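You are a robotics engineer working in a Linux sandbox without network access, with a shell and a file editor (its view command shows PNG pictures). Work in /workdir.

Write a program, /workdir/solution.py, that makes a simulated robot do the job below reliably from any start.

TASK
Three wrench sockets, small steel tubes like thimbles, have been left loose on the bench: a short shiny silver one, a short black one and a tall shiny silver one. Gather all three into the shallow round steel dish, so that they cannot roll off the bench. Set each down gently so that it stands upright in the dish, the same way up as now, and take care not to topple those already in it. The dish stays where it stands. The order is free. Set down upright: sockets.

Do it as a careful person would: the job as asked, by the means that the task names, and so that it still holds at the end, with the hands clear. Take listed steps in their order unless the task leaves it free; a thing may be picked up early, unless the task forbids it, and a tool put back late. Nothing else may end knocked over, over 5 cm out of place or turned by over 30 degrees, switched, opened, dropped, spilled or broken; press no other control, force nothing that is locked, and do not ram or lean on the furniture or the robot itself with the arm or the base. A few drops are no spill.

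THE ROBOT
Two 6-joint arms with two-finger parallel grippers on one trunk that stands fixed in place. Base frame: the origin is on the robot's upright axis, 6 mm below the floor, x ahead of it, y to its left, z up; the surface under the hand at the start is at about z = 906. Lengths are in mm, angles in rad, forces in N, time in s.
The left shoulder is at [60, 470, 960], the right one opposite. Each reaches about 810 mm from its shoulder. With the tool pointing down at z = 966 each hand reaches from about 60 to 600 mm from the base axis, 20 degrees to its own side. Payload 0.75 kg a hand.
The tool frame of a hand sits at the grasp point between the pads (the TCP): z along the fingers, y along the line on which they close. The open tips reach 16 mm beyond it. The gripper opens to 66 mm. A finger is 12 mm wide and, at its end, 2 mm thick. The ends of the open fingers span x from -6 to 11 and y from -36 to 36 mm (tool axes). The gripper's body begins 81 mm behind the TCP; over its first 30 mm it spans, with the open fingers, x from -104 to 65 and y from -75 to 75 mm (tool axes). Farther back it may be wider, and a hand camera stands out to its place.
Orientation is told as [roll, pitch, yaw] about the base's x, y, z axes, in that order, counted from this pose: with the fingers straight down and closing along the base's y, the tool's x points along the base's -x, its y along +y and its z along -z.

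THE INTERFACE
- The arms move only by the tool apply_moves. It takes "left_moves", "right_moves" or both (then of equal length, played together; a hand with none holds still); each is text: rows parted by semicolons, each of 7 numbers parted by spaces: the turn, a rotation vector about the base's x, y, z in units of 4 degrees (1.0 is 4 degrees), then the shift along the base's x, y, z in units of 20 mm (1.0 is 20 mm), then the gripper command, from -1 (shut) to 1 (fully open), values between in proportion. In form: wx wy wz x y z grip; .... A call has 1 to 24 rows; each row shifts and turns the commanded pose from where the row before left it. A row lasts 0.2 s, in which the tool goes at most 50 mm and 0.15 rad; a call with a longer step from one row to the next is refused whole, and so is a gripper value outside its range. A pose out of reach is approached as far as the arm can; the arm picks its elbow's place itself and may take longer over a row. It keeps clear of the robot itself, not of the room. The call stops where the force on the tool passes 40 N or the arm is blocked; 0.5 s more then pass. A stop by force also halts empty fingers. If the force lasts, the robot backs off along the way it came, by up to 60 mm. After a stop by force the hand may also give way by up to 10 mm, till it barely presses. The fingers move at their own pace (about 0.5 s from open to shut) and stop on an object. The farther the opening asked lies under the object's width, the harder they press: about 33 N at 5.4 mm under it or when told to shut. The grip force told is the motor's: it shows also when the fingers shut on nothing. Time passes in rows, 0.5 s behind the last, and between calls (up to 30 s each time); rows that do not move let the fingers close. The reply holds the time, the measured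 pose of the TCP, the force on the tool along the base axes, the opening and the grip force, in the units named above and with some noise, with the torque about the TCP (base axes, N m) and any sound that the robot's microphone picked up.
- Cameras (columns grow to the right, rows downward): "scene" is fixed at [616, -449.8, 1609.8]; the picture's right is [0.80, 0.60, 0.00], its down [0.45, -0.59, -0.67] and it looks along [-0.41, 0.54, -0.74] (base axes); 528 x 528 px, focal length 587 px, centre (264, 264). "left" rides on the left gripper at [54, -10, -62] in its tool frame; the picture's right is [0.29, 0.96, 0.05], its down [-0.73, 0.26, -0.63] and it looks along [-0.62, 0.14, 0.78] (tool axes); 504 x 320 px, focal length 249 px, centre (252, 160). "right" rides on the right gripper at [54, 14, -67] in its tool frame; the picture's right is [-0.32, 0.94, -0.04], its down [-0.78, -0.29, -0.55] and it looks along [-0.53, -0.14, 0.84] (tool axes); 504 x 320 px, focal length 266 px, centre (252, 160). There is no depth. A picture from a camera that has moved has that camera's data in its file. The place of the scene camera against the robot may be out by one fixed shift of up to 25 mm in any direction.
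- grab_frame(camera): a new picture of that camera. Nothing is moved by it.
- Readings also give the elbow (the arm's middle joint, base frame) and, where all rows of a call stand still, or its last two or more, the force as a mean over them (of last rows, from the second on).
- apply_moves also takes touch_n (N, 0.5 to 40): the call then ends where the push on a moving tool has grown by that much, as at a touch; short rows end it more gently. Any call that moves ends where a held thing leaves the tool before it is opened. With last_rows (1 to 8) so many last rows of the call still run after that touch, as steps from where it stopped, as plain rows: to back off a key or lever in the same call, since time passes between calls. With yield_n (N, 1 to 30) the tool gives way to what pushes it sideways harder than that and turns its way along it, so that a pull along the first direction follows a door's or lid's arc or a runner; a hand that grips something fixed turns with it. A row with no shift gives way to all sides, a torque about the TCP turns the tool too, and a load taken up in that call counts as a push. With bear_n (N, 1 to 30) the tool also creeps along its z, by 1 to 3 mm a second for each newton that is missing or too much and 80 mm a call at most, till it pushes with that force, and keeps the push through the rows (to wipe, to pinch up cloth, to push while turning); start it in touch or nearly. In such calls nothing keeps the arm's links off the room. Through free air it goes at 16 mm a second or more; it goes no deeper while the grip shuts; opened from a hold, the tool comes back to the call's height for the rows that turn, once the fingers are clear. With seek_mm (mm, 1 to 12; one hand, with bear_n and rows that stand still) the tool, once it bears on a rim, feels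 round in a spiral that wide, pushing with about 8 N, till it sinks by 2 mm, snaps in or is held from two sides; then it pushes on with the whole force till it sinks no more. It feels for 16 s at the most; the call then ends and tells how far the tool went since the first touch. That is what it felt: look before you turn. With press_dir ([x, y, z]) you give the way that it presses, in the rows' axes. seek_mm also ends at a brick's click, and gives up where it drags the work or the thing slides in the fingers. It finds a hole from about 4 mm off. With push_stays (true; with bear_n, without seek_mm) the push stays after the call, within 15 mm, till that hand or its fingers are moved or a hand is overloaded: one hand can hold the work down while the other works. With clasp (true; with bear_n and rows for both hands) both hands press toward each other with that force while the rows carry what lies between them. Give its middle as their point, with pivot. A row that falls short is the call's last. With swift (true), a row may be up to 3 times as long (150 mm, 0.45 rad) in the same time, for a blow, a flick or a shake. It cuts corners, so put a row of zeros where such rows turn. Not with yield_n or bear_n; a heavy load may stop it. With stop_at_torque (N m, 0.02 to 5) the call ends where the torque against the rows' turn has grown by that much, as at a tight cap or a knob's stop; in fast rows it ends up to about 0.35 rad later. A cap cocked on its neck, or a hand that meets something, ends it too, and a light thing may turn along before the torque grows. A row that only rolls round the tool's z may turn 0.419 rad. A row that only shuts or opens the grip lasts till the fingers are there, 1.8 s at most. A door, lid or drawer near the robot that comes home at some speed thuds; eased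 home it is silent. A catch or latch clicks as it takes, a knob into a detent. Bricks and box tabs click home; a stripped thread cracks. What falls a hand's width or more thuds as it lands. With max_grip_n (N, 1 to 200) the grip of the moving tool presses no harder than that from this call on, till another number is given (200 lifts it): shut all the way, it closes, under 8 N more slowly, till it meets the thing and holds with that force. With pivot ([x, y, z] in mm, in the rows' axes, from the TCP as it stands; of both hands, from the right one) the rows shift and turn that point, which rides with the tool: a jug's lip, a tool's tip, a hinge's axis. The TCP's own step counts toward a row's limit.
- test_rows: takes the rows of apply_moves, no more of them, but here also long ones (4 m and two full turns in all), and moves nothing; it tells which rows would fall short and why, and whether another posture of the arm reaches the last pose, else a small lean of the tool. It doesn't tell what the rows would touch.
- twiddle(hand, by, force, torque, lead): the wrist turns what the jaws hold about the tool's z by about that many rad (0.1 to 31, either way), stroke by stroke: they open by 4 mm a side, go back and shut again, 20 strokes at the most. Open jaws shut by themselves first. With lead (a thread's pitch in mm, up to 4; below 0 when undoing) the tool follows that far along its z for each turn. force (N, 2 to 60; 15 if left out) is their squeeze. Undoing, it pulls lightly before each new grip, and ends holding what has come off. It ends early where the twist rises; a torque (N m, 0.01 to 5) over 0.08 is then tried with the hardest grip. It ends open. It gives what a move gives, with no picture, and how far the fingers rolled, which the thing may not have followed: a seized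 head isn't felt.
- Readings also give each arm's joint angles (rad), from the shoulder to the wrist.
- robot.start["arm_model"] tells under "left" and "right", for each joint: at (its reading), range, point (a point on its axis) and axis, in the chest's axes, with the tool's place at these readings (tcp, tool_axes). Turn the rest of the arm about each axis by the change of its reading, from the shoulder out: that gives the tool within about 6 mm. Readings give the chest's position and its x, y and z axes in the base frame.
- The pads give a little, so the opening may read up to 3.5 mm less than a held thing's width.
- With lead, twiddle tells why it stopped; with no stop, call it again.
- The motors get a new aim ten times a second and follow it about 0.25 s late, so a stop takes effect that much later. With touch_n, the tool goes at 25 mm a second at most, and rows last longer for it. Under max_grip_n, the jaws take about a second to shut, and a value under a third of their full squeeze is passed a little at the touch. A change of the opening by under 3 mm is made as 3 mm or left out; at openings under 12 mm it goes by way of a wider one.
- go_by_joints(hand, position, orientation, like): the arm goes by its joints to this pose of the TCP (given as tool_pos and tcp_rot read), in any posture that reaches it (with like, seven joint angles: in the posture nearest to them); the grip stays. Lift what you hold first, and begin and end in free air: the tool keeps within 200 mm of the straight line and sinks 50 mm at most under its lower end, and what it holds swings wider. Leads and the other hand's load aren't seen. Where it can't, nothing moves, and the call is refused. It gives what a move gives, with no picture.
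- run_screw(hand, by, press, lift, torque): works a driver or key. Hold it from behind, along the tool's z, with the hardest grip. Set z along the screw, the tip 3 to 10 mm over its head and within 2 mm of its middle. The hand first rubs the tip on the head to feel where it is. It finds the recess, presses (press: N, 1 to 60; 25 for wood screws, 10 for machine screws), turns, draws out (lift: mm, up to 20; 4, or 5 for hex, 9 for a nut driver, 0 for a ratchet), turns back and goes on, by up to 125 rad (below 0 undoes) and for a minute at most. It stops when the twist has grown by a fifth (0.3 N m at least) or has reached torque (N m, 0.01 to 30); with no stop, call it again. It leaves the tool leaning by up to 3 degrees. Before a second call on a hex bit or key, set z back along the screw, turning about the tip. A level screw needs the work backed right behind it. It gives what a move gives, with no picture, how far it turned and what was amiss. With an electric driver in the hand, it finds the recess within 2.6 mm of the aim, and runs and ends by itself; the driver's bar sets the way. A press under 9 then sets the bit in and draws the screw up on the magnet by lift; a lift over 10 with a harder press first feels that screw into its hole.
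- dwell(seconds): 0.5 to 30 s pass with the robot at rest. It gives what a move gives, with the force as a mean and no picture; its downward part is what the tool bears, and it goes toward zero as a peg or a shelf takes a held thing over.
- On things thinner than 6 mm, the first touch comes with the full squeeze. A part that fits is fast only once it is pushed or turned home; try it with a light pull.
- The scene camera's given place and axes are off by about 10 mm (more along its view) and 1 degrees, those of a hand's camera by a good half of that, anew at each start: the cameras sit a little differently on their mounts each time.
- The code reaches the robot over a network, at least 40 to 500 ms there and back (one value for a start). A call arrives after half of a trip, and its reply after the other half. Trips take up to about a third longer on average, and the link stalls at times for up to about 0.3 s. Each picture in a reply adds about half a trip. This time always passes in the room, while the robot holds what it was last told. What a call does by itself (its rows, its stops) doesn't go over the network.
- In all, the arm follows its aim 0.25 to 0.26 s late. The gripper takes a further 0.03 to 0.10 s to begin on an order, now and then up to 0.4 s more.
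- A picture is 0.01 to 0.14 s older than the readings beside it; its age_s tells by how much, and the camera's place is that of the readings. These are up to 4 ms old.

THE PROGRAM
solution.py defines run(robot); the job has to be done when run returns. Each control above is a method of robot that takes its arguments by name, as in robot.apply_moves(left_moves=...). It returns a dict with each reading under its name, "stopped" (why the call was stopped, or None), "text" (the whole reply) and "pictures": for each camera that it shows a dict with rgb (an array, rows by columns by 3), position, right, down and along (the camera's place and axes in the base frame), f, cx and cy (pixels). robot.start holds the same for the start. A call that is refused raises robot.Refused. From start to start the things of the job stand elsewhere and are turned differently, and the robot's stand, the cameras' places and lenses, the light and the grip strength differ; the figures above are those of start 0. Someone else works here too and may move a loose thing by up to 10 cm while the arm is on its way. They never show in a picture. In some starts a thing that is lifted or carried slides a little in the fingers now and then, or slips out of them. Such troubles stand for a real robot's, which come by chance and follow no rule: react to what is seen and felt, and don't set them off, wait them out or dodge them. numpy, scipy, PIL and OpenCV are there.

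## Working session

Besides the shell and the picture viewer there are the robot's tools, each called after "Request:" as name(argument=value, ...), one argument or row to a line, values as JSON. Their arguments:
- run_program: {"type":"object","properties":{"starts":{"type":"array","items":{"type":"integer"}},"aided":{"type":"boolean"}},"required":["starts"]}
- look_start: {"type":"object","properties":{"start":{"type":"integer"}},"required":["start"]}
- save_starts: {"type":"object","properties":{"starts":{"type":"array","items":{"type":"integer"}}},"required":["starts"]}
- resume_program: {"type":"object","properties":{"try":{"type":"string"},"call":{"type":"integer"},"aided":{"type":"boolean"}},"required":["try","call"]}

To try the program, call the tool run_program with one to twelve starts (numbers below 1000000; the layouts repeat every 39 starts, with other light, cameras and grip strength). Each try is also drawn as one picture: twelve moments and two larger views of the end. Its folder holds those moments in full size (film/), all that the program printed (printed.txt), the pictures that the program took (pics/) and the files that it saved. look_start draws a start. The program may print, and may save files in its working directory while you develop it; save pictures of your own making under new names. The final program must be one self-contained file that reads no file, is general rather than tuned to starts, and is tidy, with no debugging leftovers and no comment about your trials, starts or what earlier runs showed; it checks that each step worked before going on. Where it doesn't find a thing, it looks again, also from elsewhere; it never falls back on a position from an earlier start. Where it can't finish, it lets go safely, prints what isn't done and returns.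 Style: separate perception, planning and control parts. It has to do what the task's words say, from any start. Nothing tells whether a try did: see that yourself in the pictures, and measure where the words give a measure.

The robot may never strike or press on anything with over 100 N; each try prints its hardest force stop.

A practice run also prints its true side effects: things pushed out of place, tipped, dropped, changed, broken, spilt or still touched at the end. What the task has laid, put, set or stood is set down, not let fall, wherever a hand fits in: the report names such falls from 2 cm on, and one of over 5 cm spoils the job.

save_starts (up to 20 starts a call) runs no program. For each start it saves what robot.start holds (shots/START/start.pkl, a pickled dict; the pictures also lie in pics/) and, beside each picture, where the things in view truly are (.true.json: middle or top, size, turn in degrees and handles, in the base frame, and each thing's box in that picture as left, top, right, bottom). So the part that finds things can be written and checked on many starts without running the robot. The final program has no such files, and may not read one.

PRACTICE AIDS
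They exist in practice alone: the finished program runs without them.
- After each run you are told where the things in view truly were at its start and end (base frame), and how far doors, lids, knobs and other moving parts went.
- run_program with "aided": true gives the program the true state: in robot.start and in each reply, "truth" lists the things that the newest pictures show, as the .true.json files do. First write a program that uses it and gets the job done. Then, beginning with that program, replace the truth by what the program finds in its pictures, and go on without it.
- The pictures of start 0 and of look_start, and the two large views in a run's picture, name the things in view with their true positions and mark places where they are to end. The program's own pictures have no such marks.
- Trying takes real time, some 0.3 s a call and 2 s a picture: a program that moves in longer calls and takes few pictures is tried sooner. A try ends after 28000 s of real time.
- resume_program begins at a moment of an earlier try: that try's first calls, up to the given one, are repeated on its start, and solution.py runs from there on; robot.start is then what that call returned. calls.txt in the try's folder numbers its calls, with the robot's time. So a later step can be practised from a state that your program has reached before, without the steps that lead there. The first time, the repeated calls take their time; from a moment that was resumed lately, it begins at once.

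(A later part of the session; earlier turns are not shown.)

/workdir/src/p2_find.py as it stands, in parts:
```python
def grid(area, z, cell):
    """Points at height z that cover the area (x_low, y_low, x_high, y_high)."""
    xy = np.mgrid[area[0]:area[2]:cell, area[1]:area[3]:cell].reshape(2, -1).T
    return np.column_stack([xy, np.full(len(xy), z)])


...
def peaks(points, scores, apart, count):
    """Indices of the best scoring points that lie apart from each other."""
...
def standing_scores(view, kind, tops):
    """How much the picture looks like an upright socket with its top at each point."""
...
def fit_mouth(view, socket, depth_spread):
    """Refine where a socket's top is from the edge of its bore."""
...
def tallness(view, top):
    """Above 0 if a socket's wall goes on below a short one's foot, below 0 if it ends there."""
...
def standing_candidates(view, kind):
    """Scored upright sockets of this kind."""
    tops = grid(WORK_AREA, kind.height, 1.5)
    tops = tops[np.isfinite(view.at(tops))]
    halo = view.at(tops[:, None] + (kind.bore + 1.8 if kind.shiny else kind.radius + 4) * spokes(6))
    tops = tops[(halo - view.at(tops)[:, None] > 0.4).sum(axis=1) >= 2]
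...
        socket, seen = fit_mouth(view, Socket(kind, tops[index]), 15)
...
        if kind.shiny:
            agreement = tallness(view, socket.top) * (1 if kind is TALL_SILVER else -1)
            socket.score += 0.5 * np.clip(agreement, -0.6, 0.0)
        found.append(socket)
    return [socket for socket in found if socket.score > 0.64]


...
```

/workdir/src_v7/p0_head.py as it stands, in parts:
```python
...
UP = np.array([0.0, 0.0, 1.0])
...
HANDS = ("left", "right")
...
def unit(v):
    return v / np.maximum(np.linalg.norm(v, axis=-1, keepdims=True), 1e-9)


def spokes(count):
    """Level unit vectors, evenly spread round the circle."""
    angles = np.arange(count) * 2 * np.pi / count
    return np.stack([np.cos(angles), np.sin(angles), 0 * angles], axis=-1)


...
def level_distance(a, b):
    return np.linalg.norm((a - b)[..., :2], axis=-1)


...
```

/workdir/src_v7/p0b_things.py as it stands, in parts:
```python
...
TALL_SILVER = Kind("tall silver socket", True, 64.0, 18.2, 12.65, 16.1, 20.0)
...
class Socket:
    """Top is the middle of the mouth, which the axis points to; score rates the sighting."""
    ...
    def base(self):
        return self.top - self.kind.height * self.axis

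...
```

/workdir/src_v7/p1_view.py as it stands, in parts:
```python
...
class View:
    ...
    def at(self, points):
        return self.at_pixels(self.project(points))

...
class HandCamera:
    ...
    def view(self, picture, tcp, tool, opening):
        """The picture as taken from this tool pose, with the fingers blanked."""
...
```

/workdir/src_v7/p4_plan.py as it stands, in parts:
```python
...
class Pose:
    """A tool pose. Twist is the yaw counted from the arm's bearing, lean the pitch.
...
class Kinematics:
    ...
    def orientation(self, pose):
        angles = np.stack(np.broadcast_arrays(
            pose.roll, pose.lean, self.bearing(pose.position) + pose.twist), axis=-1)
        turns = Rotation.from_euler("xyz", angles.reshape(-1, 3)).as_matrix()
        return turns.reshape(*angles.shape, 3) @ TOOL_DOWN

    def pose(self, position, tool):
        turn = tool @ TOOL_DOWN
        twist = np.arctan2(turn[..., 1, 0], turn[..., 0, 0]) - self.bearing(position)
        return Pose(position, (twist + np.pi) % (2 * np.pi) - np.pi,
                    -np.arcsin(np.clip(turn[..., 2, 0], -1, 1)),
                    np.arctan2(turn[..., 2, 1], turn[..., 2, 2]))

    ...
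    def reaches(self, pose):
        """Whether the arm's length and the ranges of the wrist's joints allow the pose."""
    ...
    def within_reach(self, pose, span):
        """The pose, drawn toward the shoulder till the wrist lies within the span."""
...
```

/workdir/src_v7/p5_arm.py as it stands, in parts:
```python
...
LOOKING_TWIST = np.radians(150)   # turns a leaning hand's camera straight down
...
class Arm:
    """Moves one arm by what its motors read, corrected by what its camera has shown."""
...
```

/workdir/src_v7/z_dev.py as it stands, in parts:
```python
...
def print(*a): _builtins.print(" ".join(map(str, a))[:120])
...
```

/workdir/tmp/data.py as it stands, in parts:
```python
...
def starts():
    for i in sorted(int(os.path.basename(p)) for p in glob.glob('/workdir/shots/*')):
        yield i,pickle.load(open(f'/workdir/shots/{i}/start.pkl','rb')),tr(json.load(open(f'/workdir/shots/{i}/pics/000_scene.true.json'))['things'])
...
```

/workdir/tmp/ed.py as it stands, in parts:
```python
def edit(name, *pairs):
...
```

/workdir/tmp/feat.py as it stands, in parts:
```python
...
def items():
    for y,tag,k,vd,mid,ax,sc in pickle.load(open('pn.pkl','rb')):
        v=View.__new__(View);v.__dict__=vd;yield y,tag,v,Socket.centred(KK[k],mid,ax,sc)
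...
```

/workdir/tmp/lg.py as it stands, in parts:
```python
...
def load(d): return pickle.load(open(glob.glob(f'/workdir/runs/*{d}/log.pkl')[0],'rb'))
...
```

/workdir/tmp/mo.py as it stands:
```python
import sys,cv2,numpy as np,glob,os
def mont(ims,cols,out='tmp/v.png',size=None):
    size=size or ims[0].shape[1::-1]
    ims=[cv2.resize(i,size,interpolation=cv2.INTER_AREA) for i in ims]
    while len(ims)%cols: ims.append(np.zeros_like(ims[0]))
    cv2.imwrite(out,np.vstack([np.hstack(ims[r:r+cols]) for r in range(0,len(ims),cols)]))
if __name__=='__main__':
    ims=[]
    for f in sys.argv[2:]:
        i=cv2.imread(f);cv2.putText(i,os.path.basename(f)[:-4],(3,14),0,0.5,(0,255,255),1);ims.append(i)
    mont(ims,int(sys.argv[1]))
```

```bash
cd /workdir/tmp; cat ed.py; python3 - <<'E'
from ed import edit
edit('p2_find',("""    found = []
    for index in peaks(tops, standing_scores(view, kind, tops), 20, 3):
        socket, seen = fit_mouth(view, Socket(kind, tops[index]), 15)
        socket.score = (standing_scores(view, kind, socket.top[None])[0] * min(1, seen / 0.75)
                        - 0.1 * (socket.base[2] / 22) ** 2)
""","""    scores, found = standing_scores(view, kind, tops), []
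    for index in peaks(tops, scores, 20, 3):
        socket, seen = fit_mouth(view, Socket(kind, tops[index]), 15)
        likeness = max(scores[index], standing_scores(view, kind, socket.top[None])[0])
        socket.score = likeness * min(1, seen / 0.75) - 0.1 * (socket.base[2] / 22) ** 2
"""))
E
timeout 550 python3 evs.py 2>&1 | tail -40
```

```text
def edit(name, *pairs):
    p='/workdir/src/'+name+'.py';s=open(p).read()
    for pair in pairs:
        if len(pair)==2:
            assert s.count(pair[0])>=1,(name,pair[0]);s=s.replace(*pair)
        else:
            a=s.index(pair[0]);b=s.index(pair[1],a+1) if pair[1] else len(s);s=s[:a]+pair[2]+s[b:]
    open(p,'w').write(s)
509 px1.48 hidden [] {'21': ('21', 0.99), '22': ('22', 1.0), '24': ('24', 1.0)} [64.5  0.9] {}
21 on 21 [0.86 0.88 0.89 0.94 0.96 0.98 1.   1.   1.  ]
21 on 22 [0.   0.   0.   0.   0.   0.   0.82 0.85 0.87]
21 on 24 [0.   0.   0.   0.   0.68 0.76 0.84 0.89 0.96]
21 on x [0.   0.   0.   0.   0.   0.   0.65 0.68 0.78]
22 on 21 [0. 0. 0. 0. 0. 0. 0. 0. 0.]
22 on 22 [0.74 0.78 0.84 0.93 0.98 0.99 1.   1.   1.  ]
22 on 24 [0. 0. 0. 0. 0. 0. 0. 0. 0.]
22 on x [0. 0. 0. 0. 0. 0. 0. 0. 0.]
24 on 21 [0.   0.   0.   0.   0.   0.   0.   0.12 0.7 ]
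24 on 22 [0.   0.   0.   0.   0.   0.   0.   0.66 0.69]
24 on 24 [0.83 0.88 0.89 0.95 0.97 0.99 1.   1.   1.  ]
24 on x [0. 0. 0. 0. 0. 0. 0. 0. 0.]
px [1.03 1.26 1.41 1.58 2.16 2.36]
```

```bash
cd /workdir/tmp; python3 - <<'E'
from data import *
P=[]
for i,st,T in starts():
    for k,o in T.items(): P.append((i,k,*o['centre'][:2]))
for k in ('21','22','24','pa'):
    a=np.array([p[2:] for p in P if p[1]==k]);print(k,len(a),np.percentile(a[:,0],[0,2,10,50,90,98,100]),np.percentile(a[:,1],[0,2,10,50,90,98,100]))
print(sorted(set(p[0]%39 for p in P)))
E
```

```text
21 142 [356. 380. 397. 435. 512. 591. 591.] [ 43.   43.  112.  190.5 286.  317.  343. ]
22 142 [354. 354. 403. 470. 579. 655. 655.] [-325.   -325.   -241.   -118.    -43.    -20.82  -20.  ]
24 142 [288. 303. 308. 349. 419. 476. 476.] [-80.  -80.  -42.   82.  185.9 214.  214. ]
pa 142 [390. 390. 467. 511. 555. 583. 597.] [-240.  -240.   -77.    53.   152.9  177.   177. ]
[0, 1, 2, 3, 4, 5, 6, 7, 8, 9, 10, 11, 12, 13, 14, 15, 16, 17, 18, 19, 20, 21, 22, 23, 24, 25, 26, 27, 28]
```

```bash
cd /workdir/tmp; python3 - <<'E'
from ed import edit
edit('p2_find',("""        likeness = max(scores[index], standing_scores(view, kind, socket.top[None])[0])
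""","        found.append(socket)\n    return [socket for socket in found if socket.score > 0.64]","""        likeness = standing_scores(view, kind, socket.top[None])[0]
        if kind.shiny:
            agreement = tallness(view, socket.top) * (1 if kind is TALL_SILVER else -1)
            likeness += 0.5 * np.clip(agreement, -0.6, 0.0)
        else:
            likeness = max(likeness, scores[index])
        socket.score = likeness * min(1, seen / 0.75) - 0.1 * (socket.base[2] / 22) ** 2
"""))
E
timeout 500 python3 evs.py 2>&1 | tail -16; ls ../runs/033_start64/pics | grep png | head -40 | tr '\n' ' '; cat pp.py; cat replay.py
```

```text
509 px1.48 hidden [] {'21': ('21', 0.94), '22': ('22', 1.0), '24': ('24', 0.99)} [64.5  0.9] {}
21 on 21 [0.85 0.86 0.88 0.92 0.95 0.98 1.   1.   1.  ]
21 on 22 [0.   0.   0.   0.   0.   0.   0.   0.69 0.85]
21 on 24 [0.   0.   0.   0.   0.67 0.76 0.83 0.89 0.94]
21 on x [0.   0.   0.   0.   0.   0.   0.65 0.67 0.76]
22 on 21 [0. 0. 0. 0. 0. 0. 0. 0. 0.]
22 on 22 [0.74 0.78 0.84 0.93 0.98 0.99 1.   1.   1.  ]
22 on 24 [0. 0. 0. 0. 0. 0. 0. 0. 0.]
22 on x [0. 0. 0. 0. 0. 0. 0. 0. 0.]
24 on 21 [0.   0.   0.   0.   0.   0.   0.   0.12 0.7 ]
24 on 22 [0.   0.   0.   0.   0.   0.   0.   0.12 0.69]
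24 on 24 [0.83 0.86 0.87 0.93 0.96 0.99 1.   1.   1.  ]
24 on x [0. 0. 0. 0. 0. 0. 0. 0. 0.]
px [1.03 1.26 1.41 1.58 2.16 2.36]
000_left.png 000_right.png 000_scene.png 002_scene.png 006_left.png 009_left.png 011_left.png 013_left.png 018_right.png 020_right.png 023_right.png 025_right.png 028_scene.png 029_scene.png 031_left.png 034_left.png 037_scene.png 039_left.png 042_left.png 044_left.png 048_right.png 051_scene.png 053_left.png 056_left.png 058_left.png 061_left.png 065_right.png 067_right.png 070_right.png 072_right.png 076_left.png 079_left.png 081_left.png 083_left.png 089_left.png 091_left.png 094_left.png 095_scene.png 117_left.png 118_scene.png from data import *
ims=[]
for a in sys.argv[1:]:
    d,ns=a.split(':')
    for n in ns.split(','):
        f=sorted(glob.glob(f'/workdir/runs/{d}/pics/{int(n):03d}_*.png'))[-1];im=cv2.imread(f)
        if im.shape[0]>400: im=im[190:510,12:516].copy()
        cv2.putText(im,f'{d} {os.path.basename(f)}',(3,14),0,0.5,(0,255,255),1);ims.append(im)
mont(ims,3,'v.png')
from lg import *
class Done(Exception):pass
class Fake:
    class Refused(Exception):pass
    def __init__(s,L):s.L=L;s.start=L[0][3];s.n=0;s.log=[]
    def __getattr__(s,name):
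        def call(**kw):
            s.n+=1
            if s.n>=len(s.L) or s.L[s.n][0]!=name:raise Done(s.n)
            if 'refused' in s.L[s.n][3]: raise s.Refused()
            return s.L[s.n][3]
        return call
def replay(d,hooks,own=True):
    """hooks: name -> f(n,args,result)"""
    G={'__name__':'data'};exec(open(glob.glob(f'/workdir/runs/*{d}/solution.py')[0] if own else '/workdir/solution.py').read(),G);r=Fake(load(d));import data;data._keep_rgb(G['View'])
    for k,h in hooks.items():
        holder,attr=(G[k.split('.')[0]],k.split('.')[1]) if '.' in k else (None,k)
        def mk(f,h):
            def w(*a,**kw): x=f(*a,**kw);h(r.n,a,x);return x
            return w
        if holder: setattr(holder,attr,mk(getattr(holder,attr),h))
        else: G[k]=mk(G[k],h)
    G['print']=lambda *a:None
    try:G['_job_run'](r)
    except (Done,Fake.Refused) as e:print('ended',e,len(r.L))
```

```bash
cd /workdir/tmp; python3 pp.py 033_start64:18,20,23,25,65,67,70,72,48
```

```text
(no output)
```

View /workdir/tmp/v.png

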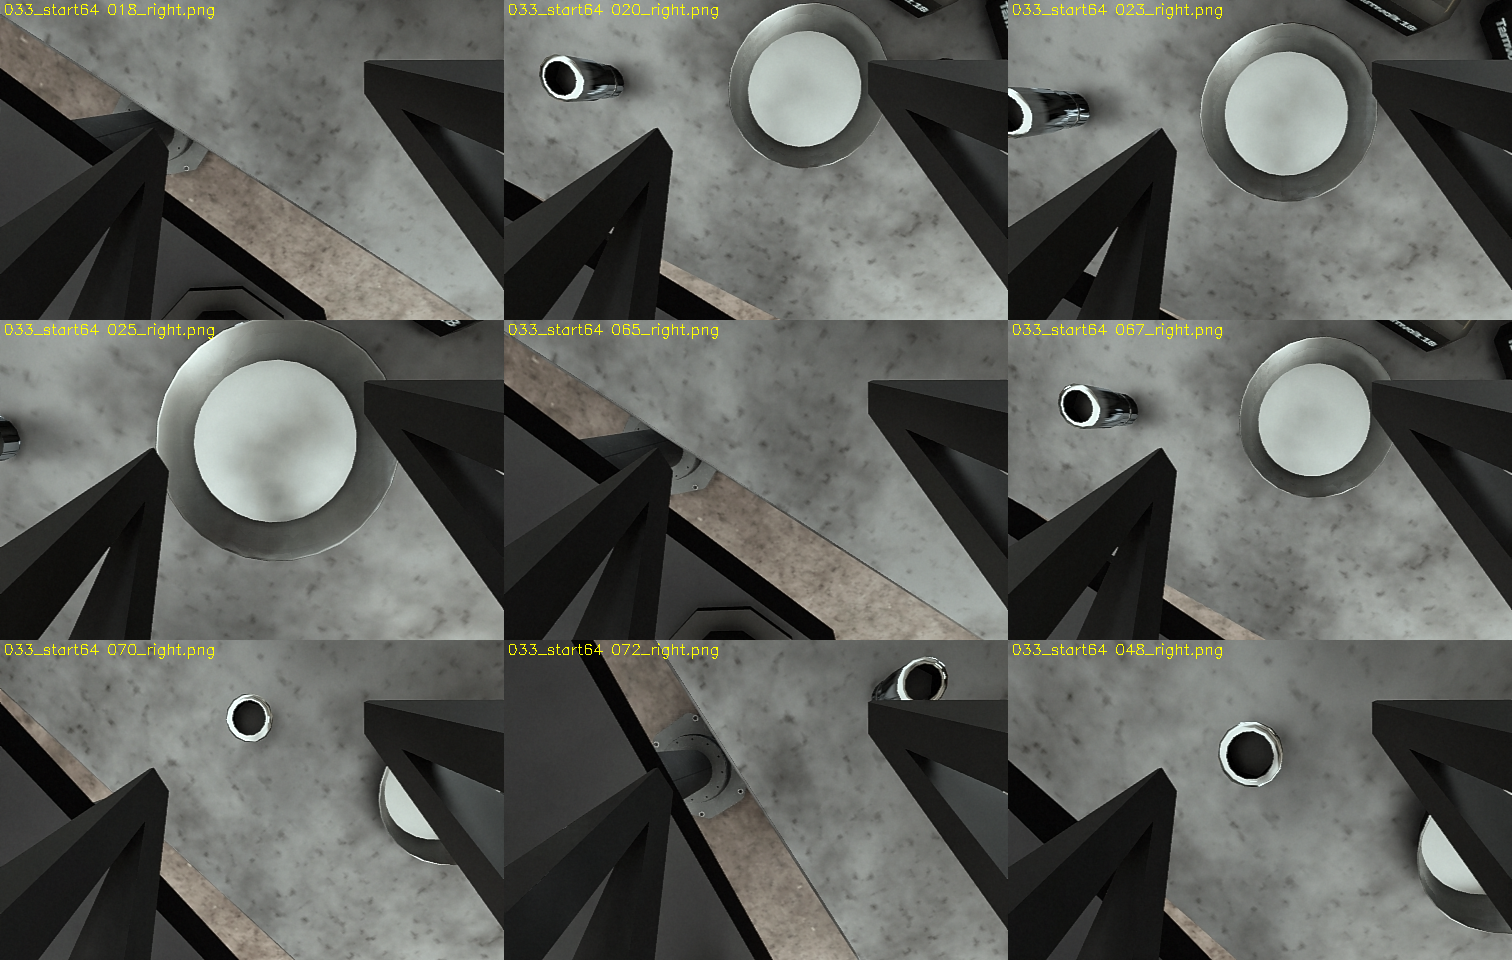

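```bash
cd /workdir; cat src/p5_arm.py; sed -n 1,215p src/p4_plan.py
```

```text
# ----------------------------------------------------------------------------- control

SAFE_HEIGHT = 115.0               # of the TCP, to pass over all things on the bench
LOOKING_TWIST = np.radians(150)   # turns a leaning hand's camera straight down
SHOULDER_LAG = (-0.004, 0.038)    # how far the shoulder trails its aim, going down and going up
CONTACT_FORCE = 11.0              # more than the joints' friction shows on the way down
MOST_ROUNDS = 40


class Setback(Exception):
    """A step did not work out, so the job has to be looked at afresh."""


class Stall(Setback):
    """A move was stopped by the friction of a nearly straight elbow, which reads as force."""


class Arm:
    """Moves one arm by what its motors read, corrected by what its camera has shown."""

    def __init__(self, robot, hand):
        self.robot, self.hand = robot, hand
        self.kinematics = Kinematics(robot.start, hand)
        eye = camera_pose(robot.start["pictures"]["scene"])[0] - ROUGH_BENCH_HEIGHT * UP
        self.home = parking_place(self.kinematics, eye)
        self.read_pose = tool_pose(robot.start, hand)
        self.width = robot.start[hand + "_gripper_width"]
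        self.camera = HandCamera(robot.start["pictures"][hand], *self.read_pose)
        self.camera.calibrate(robot.start["pictures"][hand], self.width)
        self.opening, self.squeeze, self.push = FULL_OPENING, 0.0, 0.0
        self.bench_height = ROUGH_BENCH_HEIGHT
        self.tilt = np.zeros(3)
        self.lag = 0.0
        self.load = None

    def heading(self, tcp):
        return Rotation.from_rotvec(self.kinematics.bearing(tcp)[..., None] * UP)

    def tilt_turn(self, tcp):
        """How the hand is truly turned against its reading; the tilt swings with the arm."""
        return Rotation.from_rotvec(self.heading(tcp).apply(self.tilt))

    @property
    def tcp(self):
        return self.read_pose[0] - self.bench_height * UP

    @property
    def tool(self):
        return self.tilt_turn(self.tcp).as_matrix() @ self.read_pose[1]

    @property
    def pose(self):
        return self.kinematics.pose(self.tcp, self.tool)

    @property
    def held(self):
        """Where the load, which is kept in the tool frame, now is."""
        return replace(self.load, top=self.tcp + self.tool @ self.load.top,
                       axis=self.tool @ self.load.axis)

    def hold(self, socket):
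        self.load = replace(socket, top=(socket.top - self.tcp) @ self.tool,
                            axis=socket.axis @ self.tool)

    def look(self):
        picture = self.robot.grab_frame(camera=self.hand)["pictures"][self.hand]
        self.read_pose = self.camera.read_tool_pose(picture)
        if self.width > 55 and self.camera.quality < 0.98:
            self.camera.calibrate(picture, self.width)
        return self.camera.view(picture, self.tcp, self.tool, self.width)

    def learn_tilt(self, sightings, point):
        """Add a sighting of a still point, and fit the tilt that keeps it from seeming to drift.

        Gives the point as it lies with the new tilt.
        """
        offset = self.tilt_turn(self.tcp).inv().apply(point - self.tcp)
        sightings.append([*(self.tcp + offset)[:2], offset[2]])
        spread = np.array(sightings) - np.mean(sightings, axis=0)
        heading, depths, inertia = self.heading(self.tcp), spread[:, 2], 200.0
        slope = np.cross(heading.apply(self.tilt), UP)[:2]
        slope = (inertia * slope - depths @ spread[:, :2]) / (inertia + depths @ depths)
        self.tilt = np.clip(heading.inv().apply(np.cross(UP, [*slope, 0])), -0.14, 0.14)
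        return self.tcp + self.tilt_turn(self.tcp).apply(offset)

    def play(self, turns, shifts):
        rows = []
        for turn, shift in zip(turns, shifts):
            parts = int(max(np.linalg.norm(turn) / 0.145, np.linalg.norm(shift) / 48)) + 1
            rows += [np.concatenate([np.degrees(turn) / 4, shift / 20]) / parts] * parts
        for first in range(0, len(rows), 24):
            self.send(rows[first:first + 24])

    def call(self, rows):
        """Play the rows and take the readings; gives why the arm was stopped, or None."""
        grip = 2 * self.opening / FULL_OPENING - 1
        text = ";".join(" ".join(f"{value:.4f}" for value in (*row, grip)) for row in rows)
        try:
            reply = self.robot.apply_moves(**{self.hand + "_moves": text})
        except self.robot.Refused as refusal:
            raise Setback(f"a move was refused ({refusal})") from refusal
        self.read_pose = tool_pose(reply, self.hand)
        self.width = reply[self.hand + "_gripper_width"]
        self.squeeze = reply[self.hand + "_grasp_force"]
        self.push = reply[self.hand + "_ft_force"][2]
        if reply["stopped"]:
            self.lag = 0.0
        return reply["stopped"]

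    def send(self, rows):
        """Play the rows and make sure that they ran through and that the load is still held."""
        stopped = self.call(rows)
        if self.load and not self.grips(self.load.kind):
            self.call(np.zeros((1, 6)))
            if not self.grips(self.load.kind):
                raise Setback(f"the {self.load.kind.name} has left the fingers")
        if stopped and self.kinematics.stretched(self.pose) and self.push < CONTACT_FORCE + 4:
            raise Stall(f"the {self.hand} arm has stalled")
        if stopped:
            raise Setback(f"the {self.hand} arm was stopped ({stopped})")

    def grips(self, kind):
        return self.opening == 0 and self.squeeze > 5 and -10 < self.width - 2 * kind.radius < 9

    def set_opening(self, opening):
        self.opening = opening
        self.send(np.zeros((2, 6)))

    def follow(self, way):
        """Go through the poses, aiming ahead of the shoulder by what its friction holds back."""
        lags = [self.lag]
        for raising in np.diff(self.kinematics.posture(way)[0]):
            lags.append(np.clip(lags[-1] + 5 * raising, *SHOULDER_LAG))
        self.lag = lags[-1]
        hinges = unit(np.cross(self.kinematics.wrist(way), UP))
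        ahead = Rotation.from_rotvec(np.array(lags)[:, None] * hinges)
        tools = (ahead * self.tilt_turn(way.position).inv()
                 * Rotation.from_matrix(self.kinematics.orientation(way)))
        self.play((tools[1:] * tools[:-1].inv()).as_rotvec(),
                  np.diff(ahead.apply(way.position - self.kinematics.shoulder), axis=0))

    def move(self, goal):
        """Go straight to the goal, or as near as the arm reaches; after a stall, go on."""
        for _ in range(7):
            with contextlib.suppress(Stall):
                self.follow(self.kinematics.steps(self.pose, goal, 16 if self.load else 26))
                return
        self.kinematics.failed.append(self.pose)
        raise Setback(f"the {self.hand} arm keeps stalling")

    def shift(self, offset):
        self.move(replace(self.pose, position=self.tcp + offset))

    def rise(self, height):
        """Go straight up till the TCP is at least this high."""
        goal = replace(self.pose, position=np.array([*self.tcp[:2], height + 3]))
        for _ in range(6):
            if self.tcp[2] >= height - 3:
                return
            self.move(goal)
        raise Setback(f"the {self.hand} arm does not rise")

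    def park(self, twist=None):
        """Stand aside, where there is also room to turn the hand."""
        if level_distance(self.tcp, self.home) > 40 or twist is not None:
            self.rise(SAFE_HEIGHT)
            self.move(Pose(self.home, self.pose.twist if twist is None else twist, np.radians(10)))

    def hover(self, pose, height):
        """Travel to above the pose, clear of all that stands on the bench."""
        if abs(pose.twist - self.pose.twist) > 2.7:
            self.park()
            self.park(pose.twist)
        self.rise(SAFE_HEIGHT)
        goal = replace(pose, position=np.array([*pose.position[:2], height]))
        self.move(self.kinematics.within_reach(goal, self.kinematics.span - 8))

    def look_down(self, point, height, side=None):
        """The view from above a point; the farther it lies, the more the hand leans out."""
        twist = np.copysign(LOOKING_TWIST, side or self.pose.twist)
        lean = np.interp(level_distance(point, self.kinematics.shoulder), [610, 720], [28, 46])
        self.hover(Pose(point, twist, np.radians(lean)), height)
        return self.look()

    def offset_to(self, point, target):
        return target - self.tcp - self.tool @ point

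    def lower(self, point, target, tolerance=1.5):
        """Bring a point of the tool frame down onto the target, keeping over it all the way."""
        error = self.offset_to(point, target)
        for _ in range(14):
            aside, height = np.hypot(*error[:2]), self.tcp[2]
            if aside < tolerance and error[2] > -2:
                return
            self.shift([*error[:2], 0 if aside > 5 else np.clip(0.9 * error[2], -14, 0)])
            error = self.offset_to(point, target)
            if self.push > CONTACT_FORCE and height - self.tcp[2] < 2.5:
                self.shift(2 * UP)
                break
        if np.hypot(*error[:2]) > 4 or error[2] < -6:
            self.kinematics.failed.append(self.pose)
            raise Setback(f"the {self.hand} hand does not get down to its aim")

    def sweep(self, point, target):
        """Take a point of the tool frame to the target in short, slow steps."""
        way = self.offset_to(point, target)
        for share in np.linspace(1, 0, int(np.linalg.norm(way) / 5) + 2)[1:]:
            self.shift(self.offset_to(point, target - share * way))

    def touch_down(self, rest, slack):
        """Let the load sink in small steps till it is borne, its middle within slack of rest.

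        Friction also halts the arm for some steps, so a short halt counts only with a push.
        """
        heights = [self.held.middle[2] - rest]
        while heights[-1] > -slack - 6:
            self.shift(-2.5 * UP)
            heights.append(self.held.middle[2] - rest)
            steps = 3 if self.push > CONTACT_FORCE - 1.5 else 7
            if len(heights) > steps and heights[-1 - steps] - heights[-1] < 2.0:
                if heights[-1] < slack:
                    return
                if self.push > CONTACT_FORCE + 4:
                    break
        raise Setback("the socket found no footing where it was expected")

    def ease(self):
        """Take back the push, so that the hand won't sink when the fingers open."""
        for _ in range(15):
            self.shift(3 * UP)
            if self.push < CONTACT_FORCE - 2:
                return

    def let_go(self):
        """Open the fingers a little and draw them off upward."""
        self.ease()
        socket, self.load = self.held, None
        self.set_opening(release_opening(socket.kind))
        self.rise(socket.hull()[:, 2].max() + 25)
        self.rise(SAFE_HEIGHT)
        self.opening = FULL_OPENING


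# ---------------------------------------------------------------------------- planning

LEANS = np.radians([16, 22, 28, 33, 38, 42, 47])
TWISTS = np.radians(np.arange(165, 60, -10)) * np.array([[1], [-1]])

# How far an arm is stretched (share of its length) and its hand leans at the most: as a rule,
# and then for a socket that can't be had otherwise.
REACHES = ((0.962, LEANS[-2]), (0.962, LEANS[-1]), (0.972, LEANS[-1]), (0.984, LEANS[-1]))

# The places on offer in the dish lie on a circle with this share of the floor's radius.
SLOT_SHARE = 0.54
SLOT_COUNT = 24

TRANSFER_COST = 9.0
NUDGE_COST = 55.0
TOO_COSTLY = 1000.0


@dataclass
class Pose:
    """A tool pose. Twist is the yaw counted from the arm's bearing, lean the pitch.

    With a twist near pi the fingers lean away from the shoulder, which lengthens the
    reach, and the hand's camera looks straight down.
    """
    position: np.ndarray
    twist: float
    lean: float
    roll: float = 0.0

    def __getitem__(self, index):
        return Pose(self.position[index], self.twist[index], self.lean[index], self.roll[index])


@dataclass
class Transfer:
    """One hand takes a socket and leaves it as the result; the poses are those of the pad point.

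    With the opening 0 it is a nudge: the shut fingertips push the socket along.
    """
    hand: str
    opening: float
    pad: np.ndarray
    socket: Socket
    result: Socket
    pick: Pose
    place: Pose

    def back(self):
        return replace(self, result=self.socket, place=self.pick)


def pick_opening(socket, dish):
    tight = level_distance(socket.middle, dish.base) < dish.rim_radius + socket.kind.radius + 25
    return 2 * socket.kind.radius + (17 if tight else 26)


def release_opening(kind):
    return 2 * kind.radius + 11


def gripper_points(opening):
    """Points (tool frame) and radii of balls that stand for the fingers and the hand's body."""
    balls = []
    for side, z in itertools.product((-1, 1), (16, 4, -8, -22, -38, -55)):
        low, high, inner, outer = finger_section(opening, max(z, -45))
        balls += [(x, side * y, z, 0) for x in (low, high) for y in (inner, outer)]
    balls += [(x, y, -96, 19) for x in (-20, 12) for y in (-60, -30, 0, 30, 60)]
    balls += [(x, y, z, 19) for x, z in ((-92, -109), (-64, -122), (-98, -128)) for y in (-10, 10)]
    balls += [(56, y, -72, 18) for y in (-14, 14)]
    balls = np.array(balls, float)
    return balls[:, :3], balls[:, 3]


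class Kinematics:
    """Which tool poses an arm reaches with its elbow up."""

    def __init__(self, start, hand):
        model = start["arm_model"][hand]
        shoulder, elbow, wrist = np.array(model["point"])[[1, 3, 5]]
        self.shoulder = shoulder + start["chest position"] - ROUGH_BENCH_HEIGHT * UP
        self.upper = np.linalg.norm(elbow - shoulder)
        self.fore = np.linalg.norm(wrist - elbow)
        self.hand_length = np.linalg.norm(model["tcp"] - wrist)
        self.easy_span = 0.925 * (self.upper + self.fore)
        self.twist_limit = model["range"][6][1] - 0.15
        self.stretch_limit, self.steepest_lean = REACHES[0]
        self.failed = []

    @property
    def span(self):
        """How far the wrist may be from the shoulder."""
        return self.stretch_limit * (self.upper + self.fore)

    def bearing(self, position):
        offset = position - self.shoulder
        return np.arctan2(offset[..., 1], offset[..., 0])

    def orientation(self, pose):
        angles = np.stack(np.broadcast_arrays(
            pose.roll, pose.lean, self.bearing(pose.position) + pose.twist), axis=-1)
        turns = Rotation.from_euler("xyz", angles.reshape(-1, 3)).as_matrix()
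        return turns.reshape(*angles.shape, 3) @ TOOL_DOWN

    def pose(self, position, tool):
        turn = tool @ TOOL_DOWN
        twist = np.arctan2(turn[..., 1, 0], turn[..., 0, 0]) - self.bearing(position)
        return Pose(position, (twist + np.pi) % (2 * np.pi) - np.pi,
                    -np.arcsin(np.clip(turn[..., 2, 0], -1, 1)),
                    np.arctan2(turn[..., 2, 1], turn[..., 2, 2]))

    def tcp_pose(self, pose, point):
        """The TCP's pose that puts a point of the tool frame at the given pose's position."""
        return replace(pose, position=pose.position - self.orientation(pose) @ point)

    def wrist(self, pose):
        """The wrist's place as seen from the shoulder."""
        return pose.position - self.hand_length * self.orientation(pose)[..., 2] - self.shoulder

    def posture(self, pose):
        """How far the upper arm is raised and how far the elbow is bent."""
        wrist = self.wrist(pose)
        length = np.linalg.norm(wrist, axis=-1)
        half_bend = np.arccos(np.minimum(length / (self.upper + self.fore), 1))
        return np.arcsin(wrist[..., 2] / length) + half_bend, 2 * half_bend

    def reaches(self, pose):
        """Whether the arm's length and the ranges of the wrist's joints allow the pose."""
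        tool = self.orientation(pose)
        fingers, closing = tool[..., 2], tool[..., 1]
        wrist = self.wrist(pose)
        length = np.linalg.norm(wrist, axis=-1, keepdims=True)
        bend = (self.fore ** 2 + length ** 2 - self.upper ** 2) / (2 * self.fore * length)
        slope = np.arccos(wrist[..., 2:] / length) + np.arccos(np.clip(bend, -1, 1))
        forearm = np.sin(slope) * unit(wrist * [1, 1, 0]) + np.cos(slope) * UP
        pitch = np.arccos(np.clip((forearm * fingers).sum(axis=-1), -1, 1))
        hinge = unit(np.cross(forearm, fingers))
        twist = np.arctan2((np.cross(closing, hinge) * fingers).sum(axis=-1),
                           (hinge * closing).sum(axis=-1))
        return ((length[..., 0] < self.span) & (length[..., 0] > 200) & (abs(hinge[..., 2]) < 0.75)
                & (pitch > 0.4) & (pitch < 2.05) & (abs(twist - pose.twist) < 1.5)
                & (np.maximum(abs(twist), abs(pose.twist) - 0.02) < self.twist_limit))

    def within_reach(self, pose, span):
        """The pose, drawn toward the shoulder till the wrist lies within the span."""
        for _ in range(3):
            wrist = self.wrist(pose)
            room = np.sqrt(span ** 2 - wrist[..., 2:] ** 2)
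            excess = np.maximum(np.linalg.norm(wrist[..., :2], axis=-1, keepdims=True) - room, 0)
            pose = replace(pose, position=pose.position - excess * unit(wrist * [1, 1, 0]))
        return pose

    def doubt(self, pose):
        """The cost of trying a pose like one that has failed before."""
        return sum(25.0 * (level_distance(pose.position, other.position) < 30)
                   * (abs(pose.twist - other.twist) < 0.3) for other in self.failed)

    def stretched(self, pose):
        return np.linalg.norm(self.wrist(pose)) > 0.9 * (self.upper + self.fore)

    def way(self, start, goal, shares):
        """The poses at these shares of the straight way, bent in where it would leave the reach."""
        straight = Pose(start.position + shares[:, None] * (goal.position - start.position),
                        start.twist + shares * (goal.twist - start.twist),
                        start.lean + shares * (goal.lean - start.lean),
                        start.roll + shares * (goal.roll - start.roll))
        lengths = [np.linalg.norm(self.wrist(pose)) + 0.01 for pose in (start, goal)]
        return self.within_reach(straight, max(self.easy_span + 10, *lengths))

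    def steps(self, start, goal, stride):
        """A pose for each row of a move that eases in and out, and slows as the arm stretches."""
        goal = self.within_reach(goal, self.span + 4)
        shares = np.linspace(0, 1, 30)
        way = self.way(start, goal, shares)
        tools, bends = Rotation.from_matrix(self.orientation(way)), self.posture(way)[1]
        rows = np.max([np.linalg.norm(np.diff(way.position, axis=0), axis=1) / stride,
                       (tools[1:] * tools[:-1].inv()).magnitude() / 0.085,
                       abs(np.diff(bends)) / (0.07 * bends[1:] + 0.005)], axis=0)
        done = np.cumsum([0, *rows + 1e-6])
        eased = (1 - np.cos(np.linspace(0, np.pi, int(done[-1]) + 2))) / 2
        return self.way(start, goal, np.interp(eased * done[-1], done, shares))


def other_hand(hand):
    return HANDS[1 - HANDS.index(hand)]


def parking_place(arm, eye):
    """High in front of the shoulder, or swung outward to leave the eye a view of the bench."""
    sights = unit(grid((290, -340, 660, 341), 30.0, 40.0) - eye)

    def room(place):
        return min(np.linalg.norm(np.cross(sights, place + 130 * UP - eye), axis=1).min(), 100)

    outward = np.sign(arm.shoulder[1])
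    return max((arm.shoulder * [1, 1, 0] + [ahead, outward * aside, 210]
                for ahead, aside in ((235, -24), (165, 200))), key=room)


def crowding(clearance, wanted=12.0):
    """The cost of passing a thing with this clearance."""
    return np.maximum(wanted - clearance, 0) ** 2 / 10 + 40.0 * (clearance < 0)


def spot_costs(spots, socket, bench, others):
    """For leaving a socket a while: prefers room, the way to the dish and the bench's middle."""
    things = [bench.dish, bench.clutter, *others]
    room = np.min([thing.distance(spots + 30 * UP) for thing in things], axis=0)
    way = level_distance(spots, socket.middle) + level_distance(spots, bench.dish.base)
    return (crowding(room - socket.kind.radius, 30) / 4 + way / 200
            + np.maximum(400 - spots[:, 0], 0) / 30
            + TOO_COSTLY * (bench.dish.covers(spots) | (room < socket.kind.radius + 6)))
```

```bash
cd /workdir/tmp; cat > cov.py <<'E'
from data import *
def views(st,spots,sign):
    arms={h:Arm(type('R',(),{'start':st})(),h) for h in HANDS}
    for side in (1,-1):
        for x,y in spots:
            point=np.array([x,side*y,0.])
            h=min(HANDS,key=lambda h:level_distance(point,arms[h].kinematics.shoulder));a=arms[h];k=a.kinematics
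            lean=np.interp(level_distance(point,k.shoulder),[610,720],[28,46])
            s=sign*np.sign(a.pose.twist)
            p=k.within_reach(Pose(np.array([x,side*y,210.]),s*LOOKING_TWIST,np.radians(lean)),k.span-8)
            yield a.camera.view(st['pictures'][h],p.position,k.orientation(p),66.),p,bool(k.reaches(p))
def cover(st,spots,sign,pr=False):
    g=grid((260,-480,721,481),34.,10.);n=np.zeros(len(g))
    for v,p,ok in views(st,spots,sign):
        if pr: print(p.position,ok,np.round(v.position))
        vis=np.isfinite(v.at(g[:,None]+21*spokes(12))).mean(axis=1)>0.85
        vis&=np.isfinite(v.at(g[:,None]-34*UP+18*spokes(12))).mean(axis=1)>0.7
        vis&=unit(v.position-g)[:,2]>0.72
        n+=vis
    return n.reshape(47,97)
if __name__=='__main__':
    st=pickle.load(open('/workdir/shots/64/start.pkl','rb'))
    ims=[]
    for spots in eval(sys.argv[1]):
        row=[]
        for sign in (1,-1):
            n=cover(st,spots,sign,sign==1);print(spots,sign,(n>0).mean())
            row.append(cv2.copyMakeBorder(cv2.resize((np.minimum(n,3)*50+100*(n>0)).astype(np.uint8)[::-1,::-1],None,fx=6,fy=6,interpolation=0),3,3,3,3,0,value=60))
        ims.append(np.hstack(row))
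    cv2.imwrite('v.png',np.vstack(ims))
E
python3 cov.py "[((400,280),(560,220),(520,70),(350,70)),((400,280),(560,220),(520,70),(350,70),(630,110),(660,260),(660,410),(480,410))]"
```

```text
[400. 280. 210.] True [414. 290. 295.]
[552.1  224.96 210.  ] True [566. 235. 295.]
[478.31 113.27 210.  ] True [494. 120. 295.]
[350.  70. 210.] True [367.  73. 295.]
[ 400. -280.  210.] True [ 410. -273.  279.]
[ 551.4 -223.3  210. ] True [ 562. -216.  279.]
[ 471.44 -105.19  210.  ] True [480. -96. 279.]
[350. -70. 210.] True [356. -59. 279.]
((400, 280), (560, 220), (520, 70), (350, 70)) 1 0.6773415222636543
((400, 280), (560, 220), (520, 70), (350, 70)) -1 0.5856547488484317
[400. 280. 210.] True [414. 290. 295.]
[552.1  224.96 210.  ] True [566. 235. 295.]
[478.31 113.27 210.  ] True [494. 120. 295.]
[350.  70. 210.] True [367.  73. 295.]
[562.17 164.02 210.  ] True [561. 174. 296.]
[595.73 289.81 210.  ] True [602. 301. 296.]
[607.44 420.06 210.  ] True [617. 435. 295.]
[480. 410. 210.] True [490. 424. 295.]
[ 400. -280.  210.] True [ 410. -273.  279.]
[ 551.4 -223.3  210. ] True [ 562. -216.  279.]
[ 471.44 -105.19  210.  ] True [480. -96. 279.]
[350. -70. 210.] True [356. -59. 279.]
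[ 552.16 -147.96  210.  ] True [ 556. -151.  280.]
[ 591.27 -276.74  210.  ] True [ 599. -275.  280.]
[ 606.6  -410.54  210.  ] True [ 619. -408.  279.]
[ 480. -410.  210.] True [ 492. -407.  279.]
((400, 280), (560, 220), (520, 70), (350, 70), (630, 110), (660, 260), (660, 410), (480, 410)) 1 0.9039262996271112
((400, 280), (560, 220), (520, 70), (350, 70), (630, 110), (660, 260), (660, 410), (480, 410)) -1 0.9335380565913578
```

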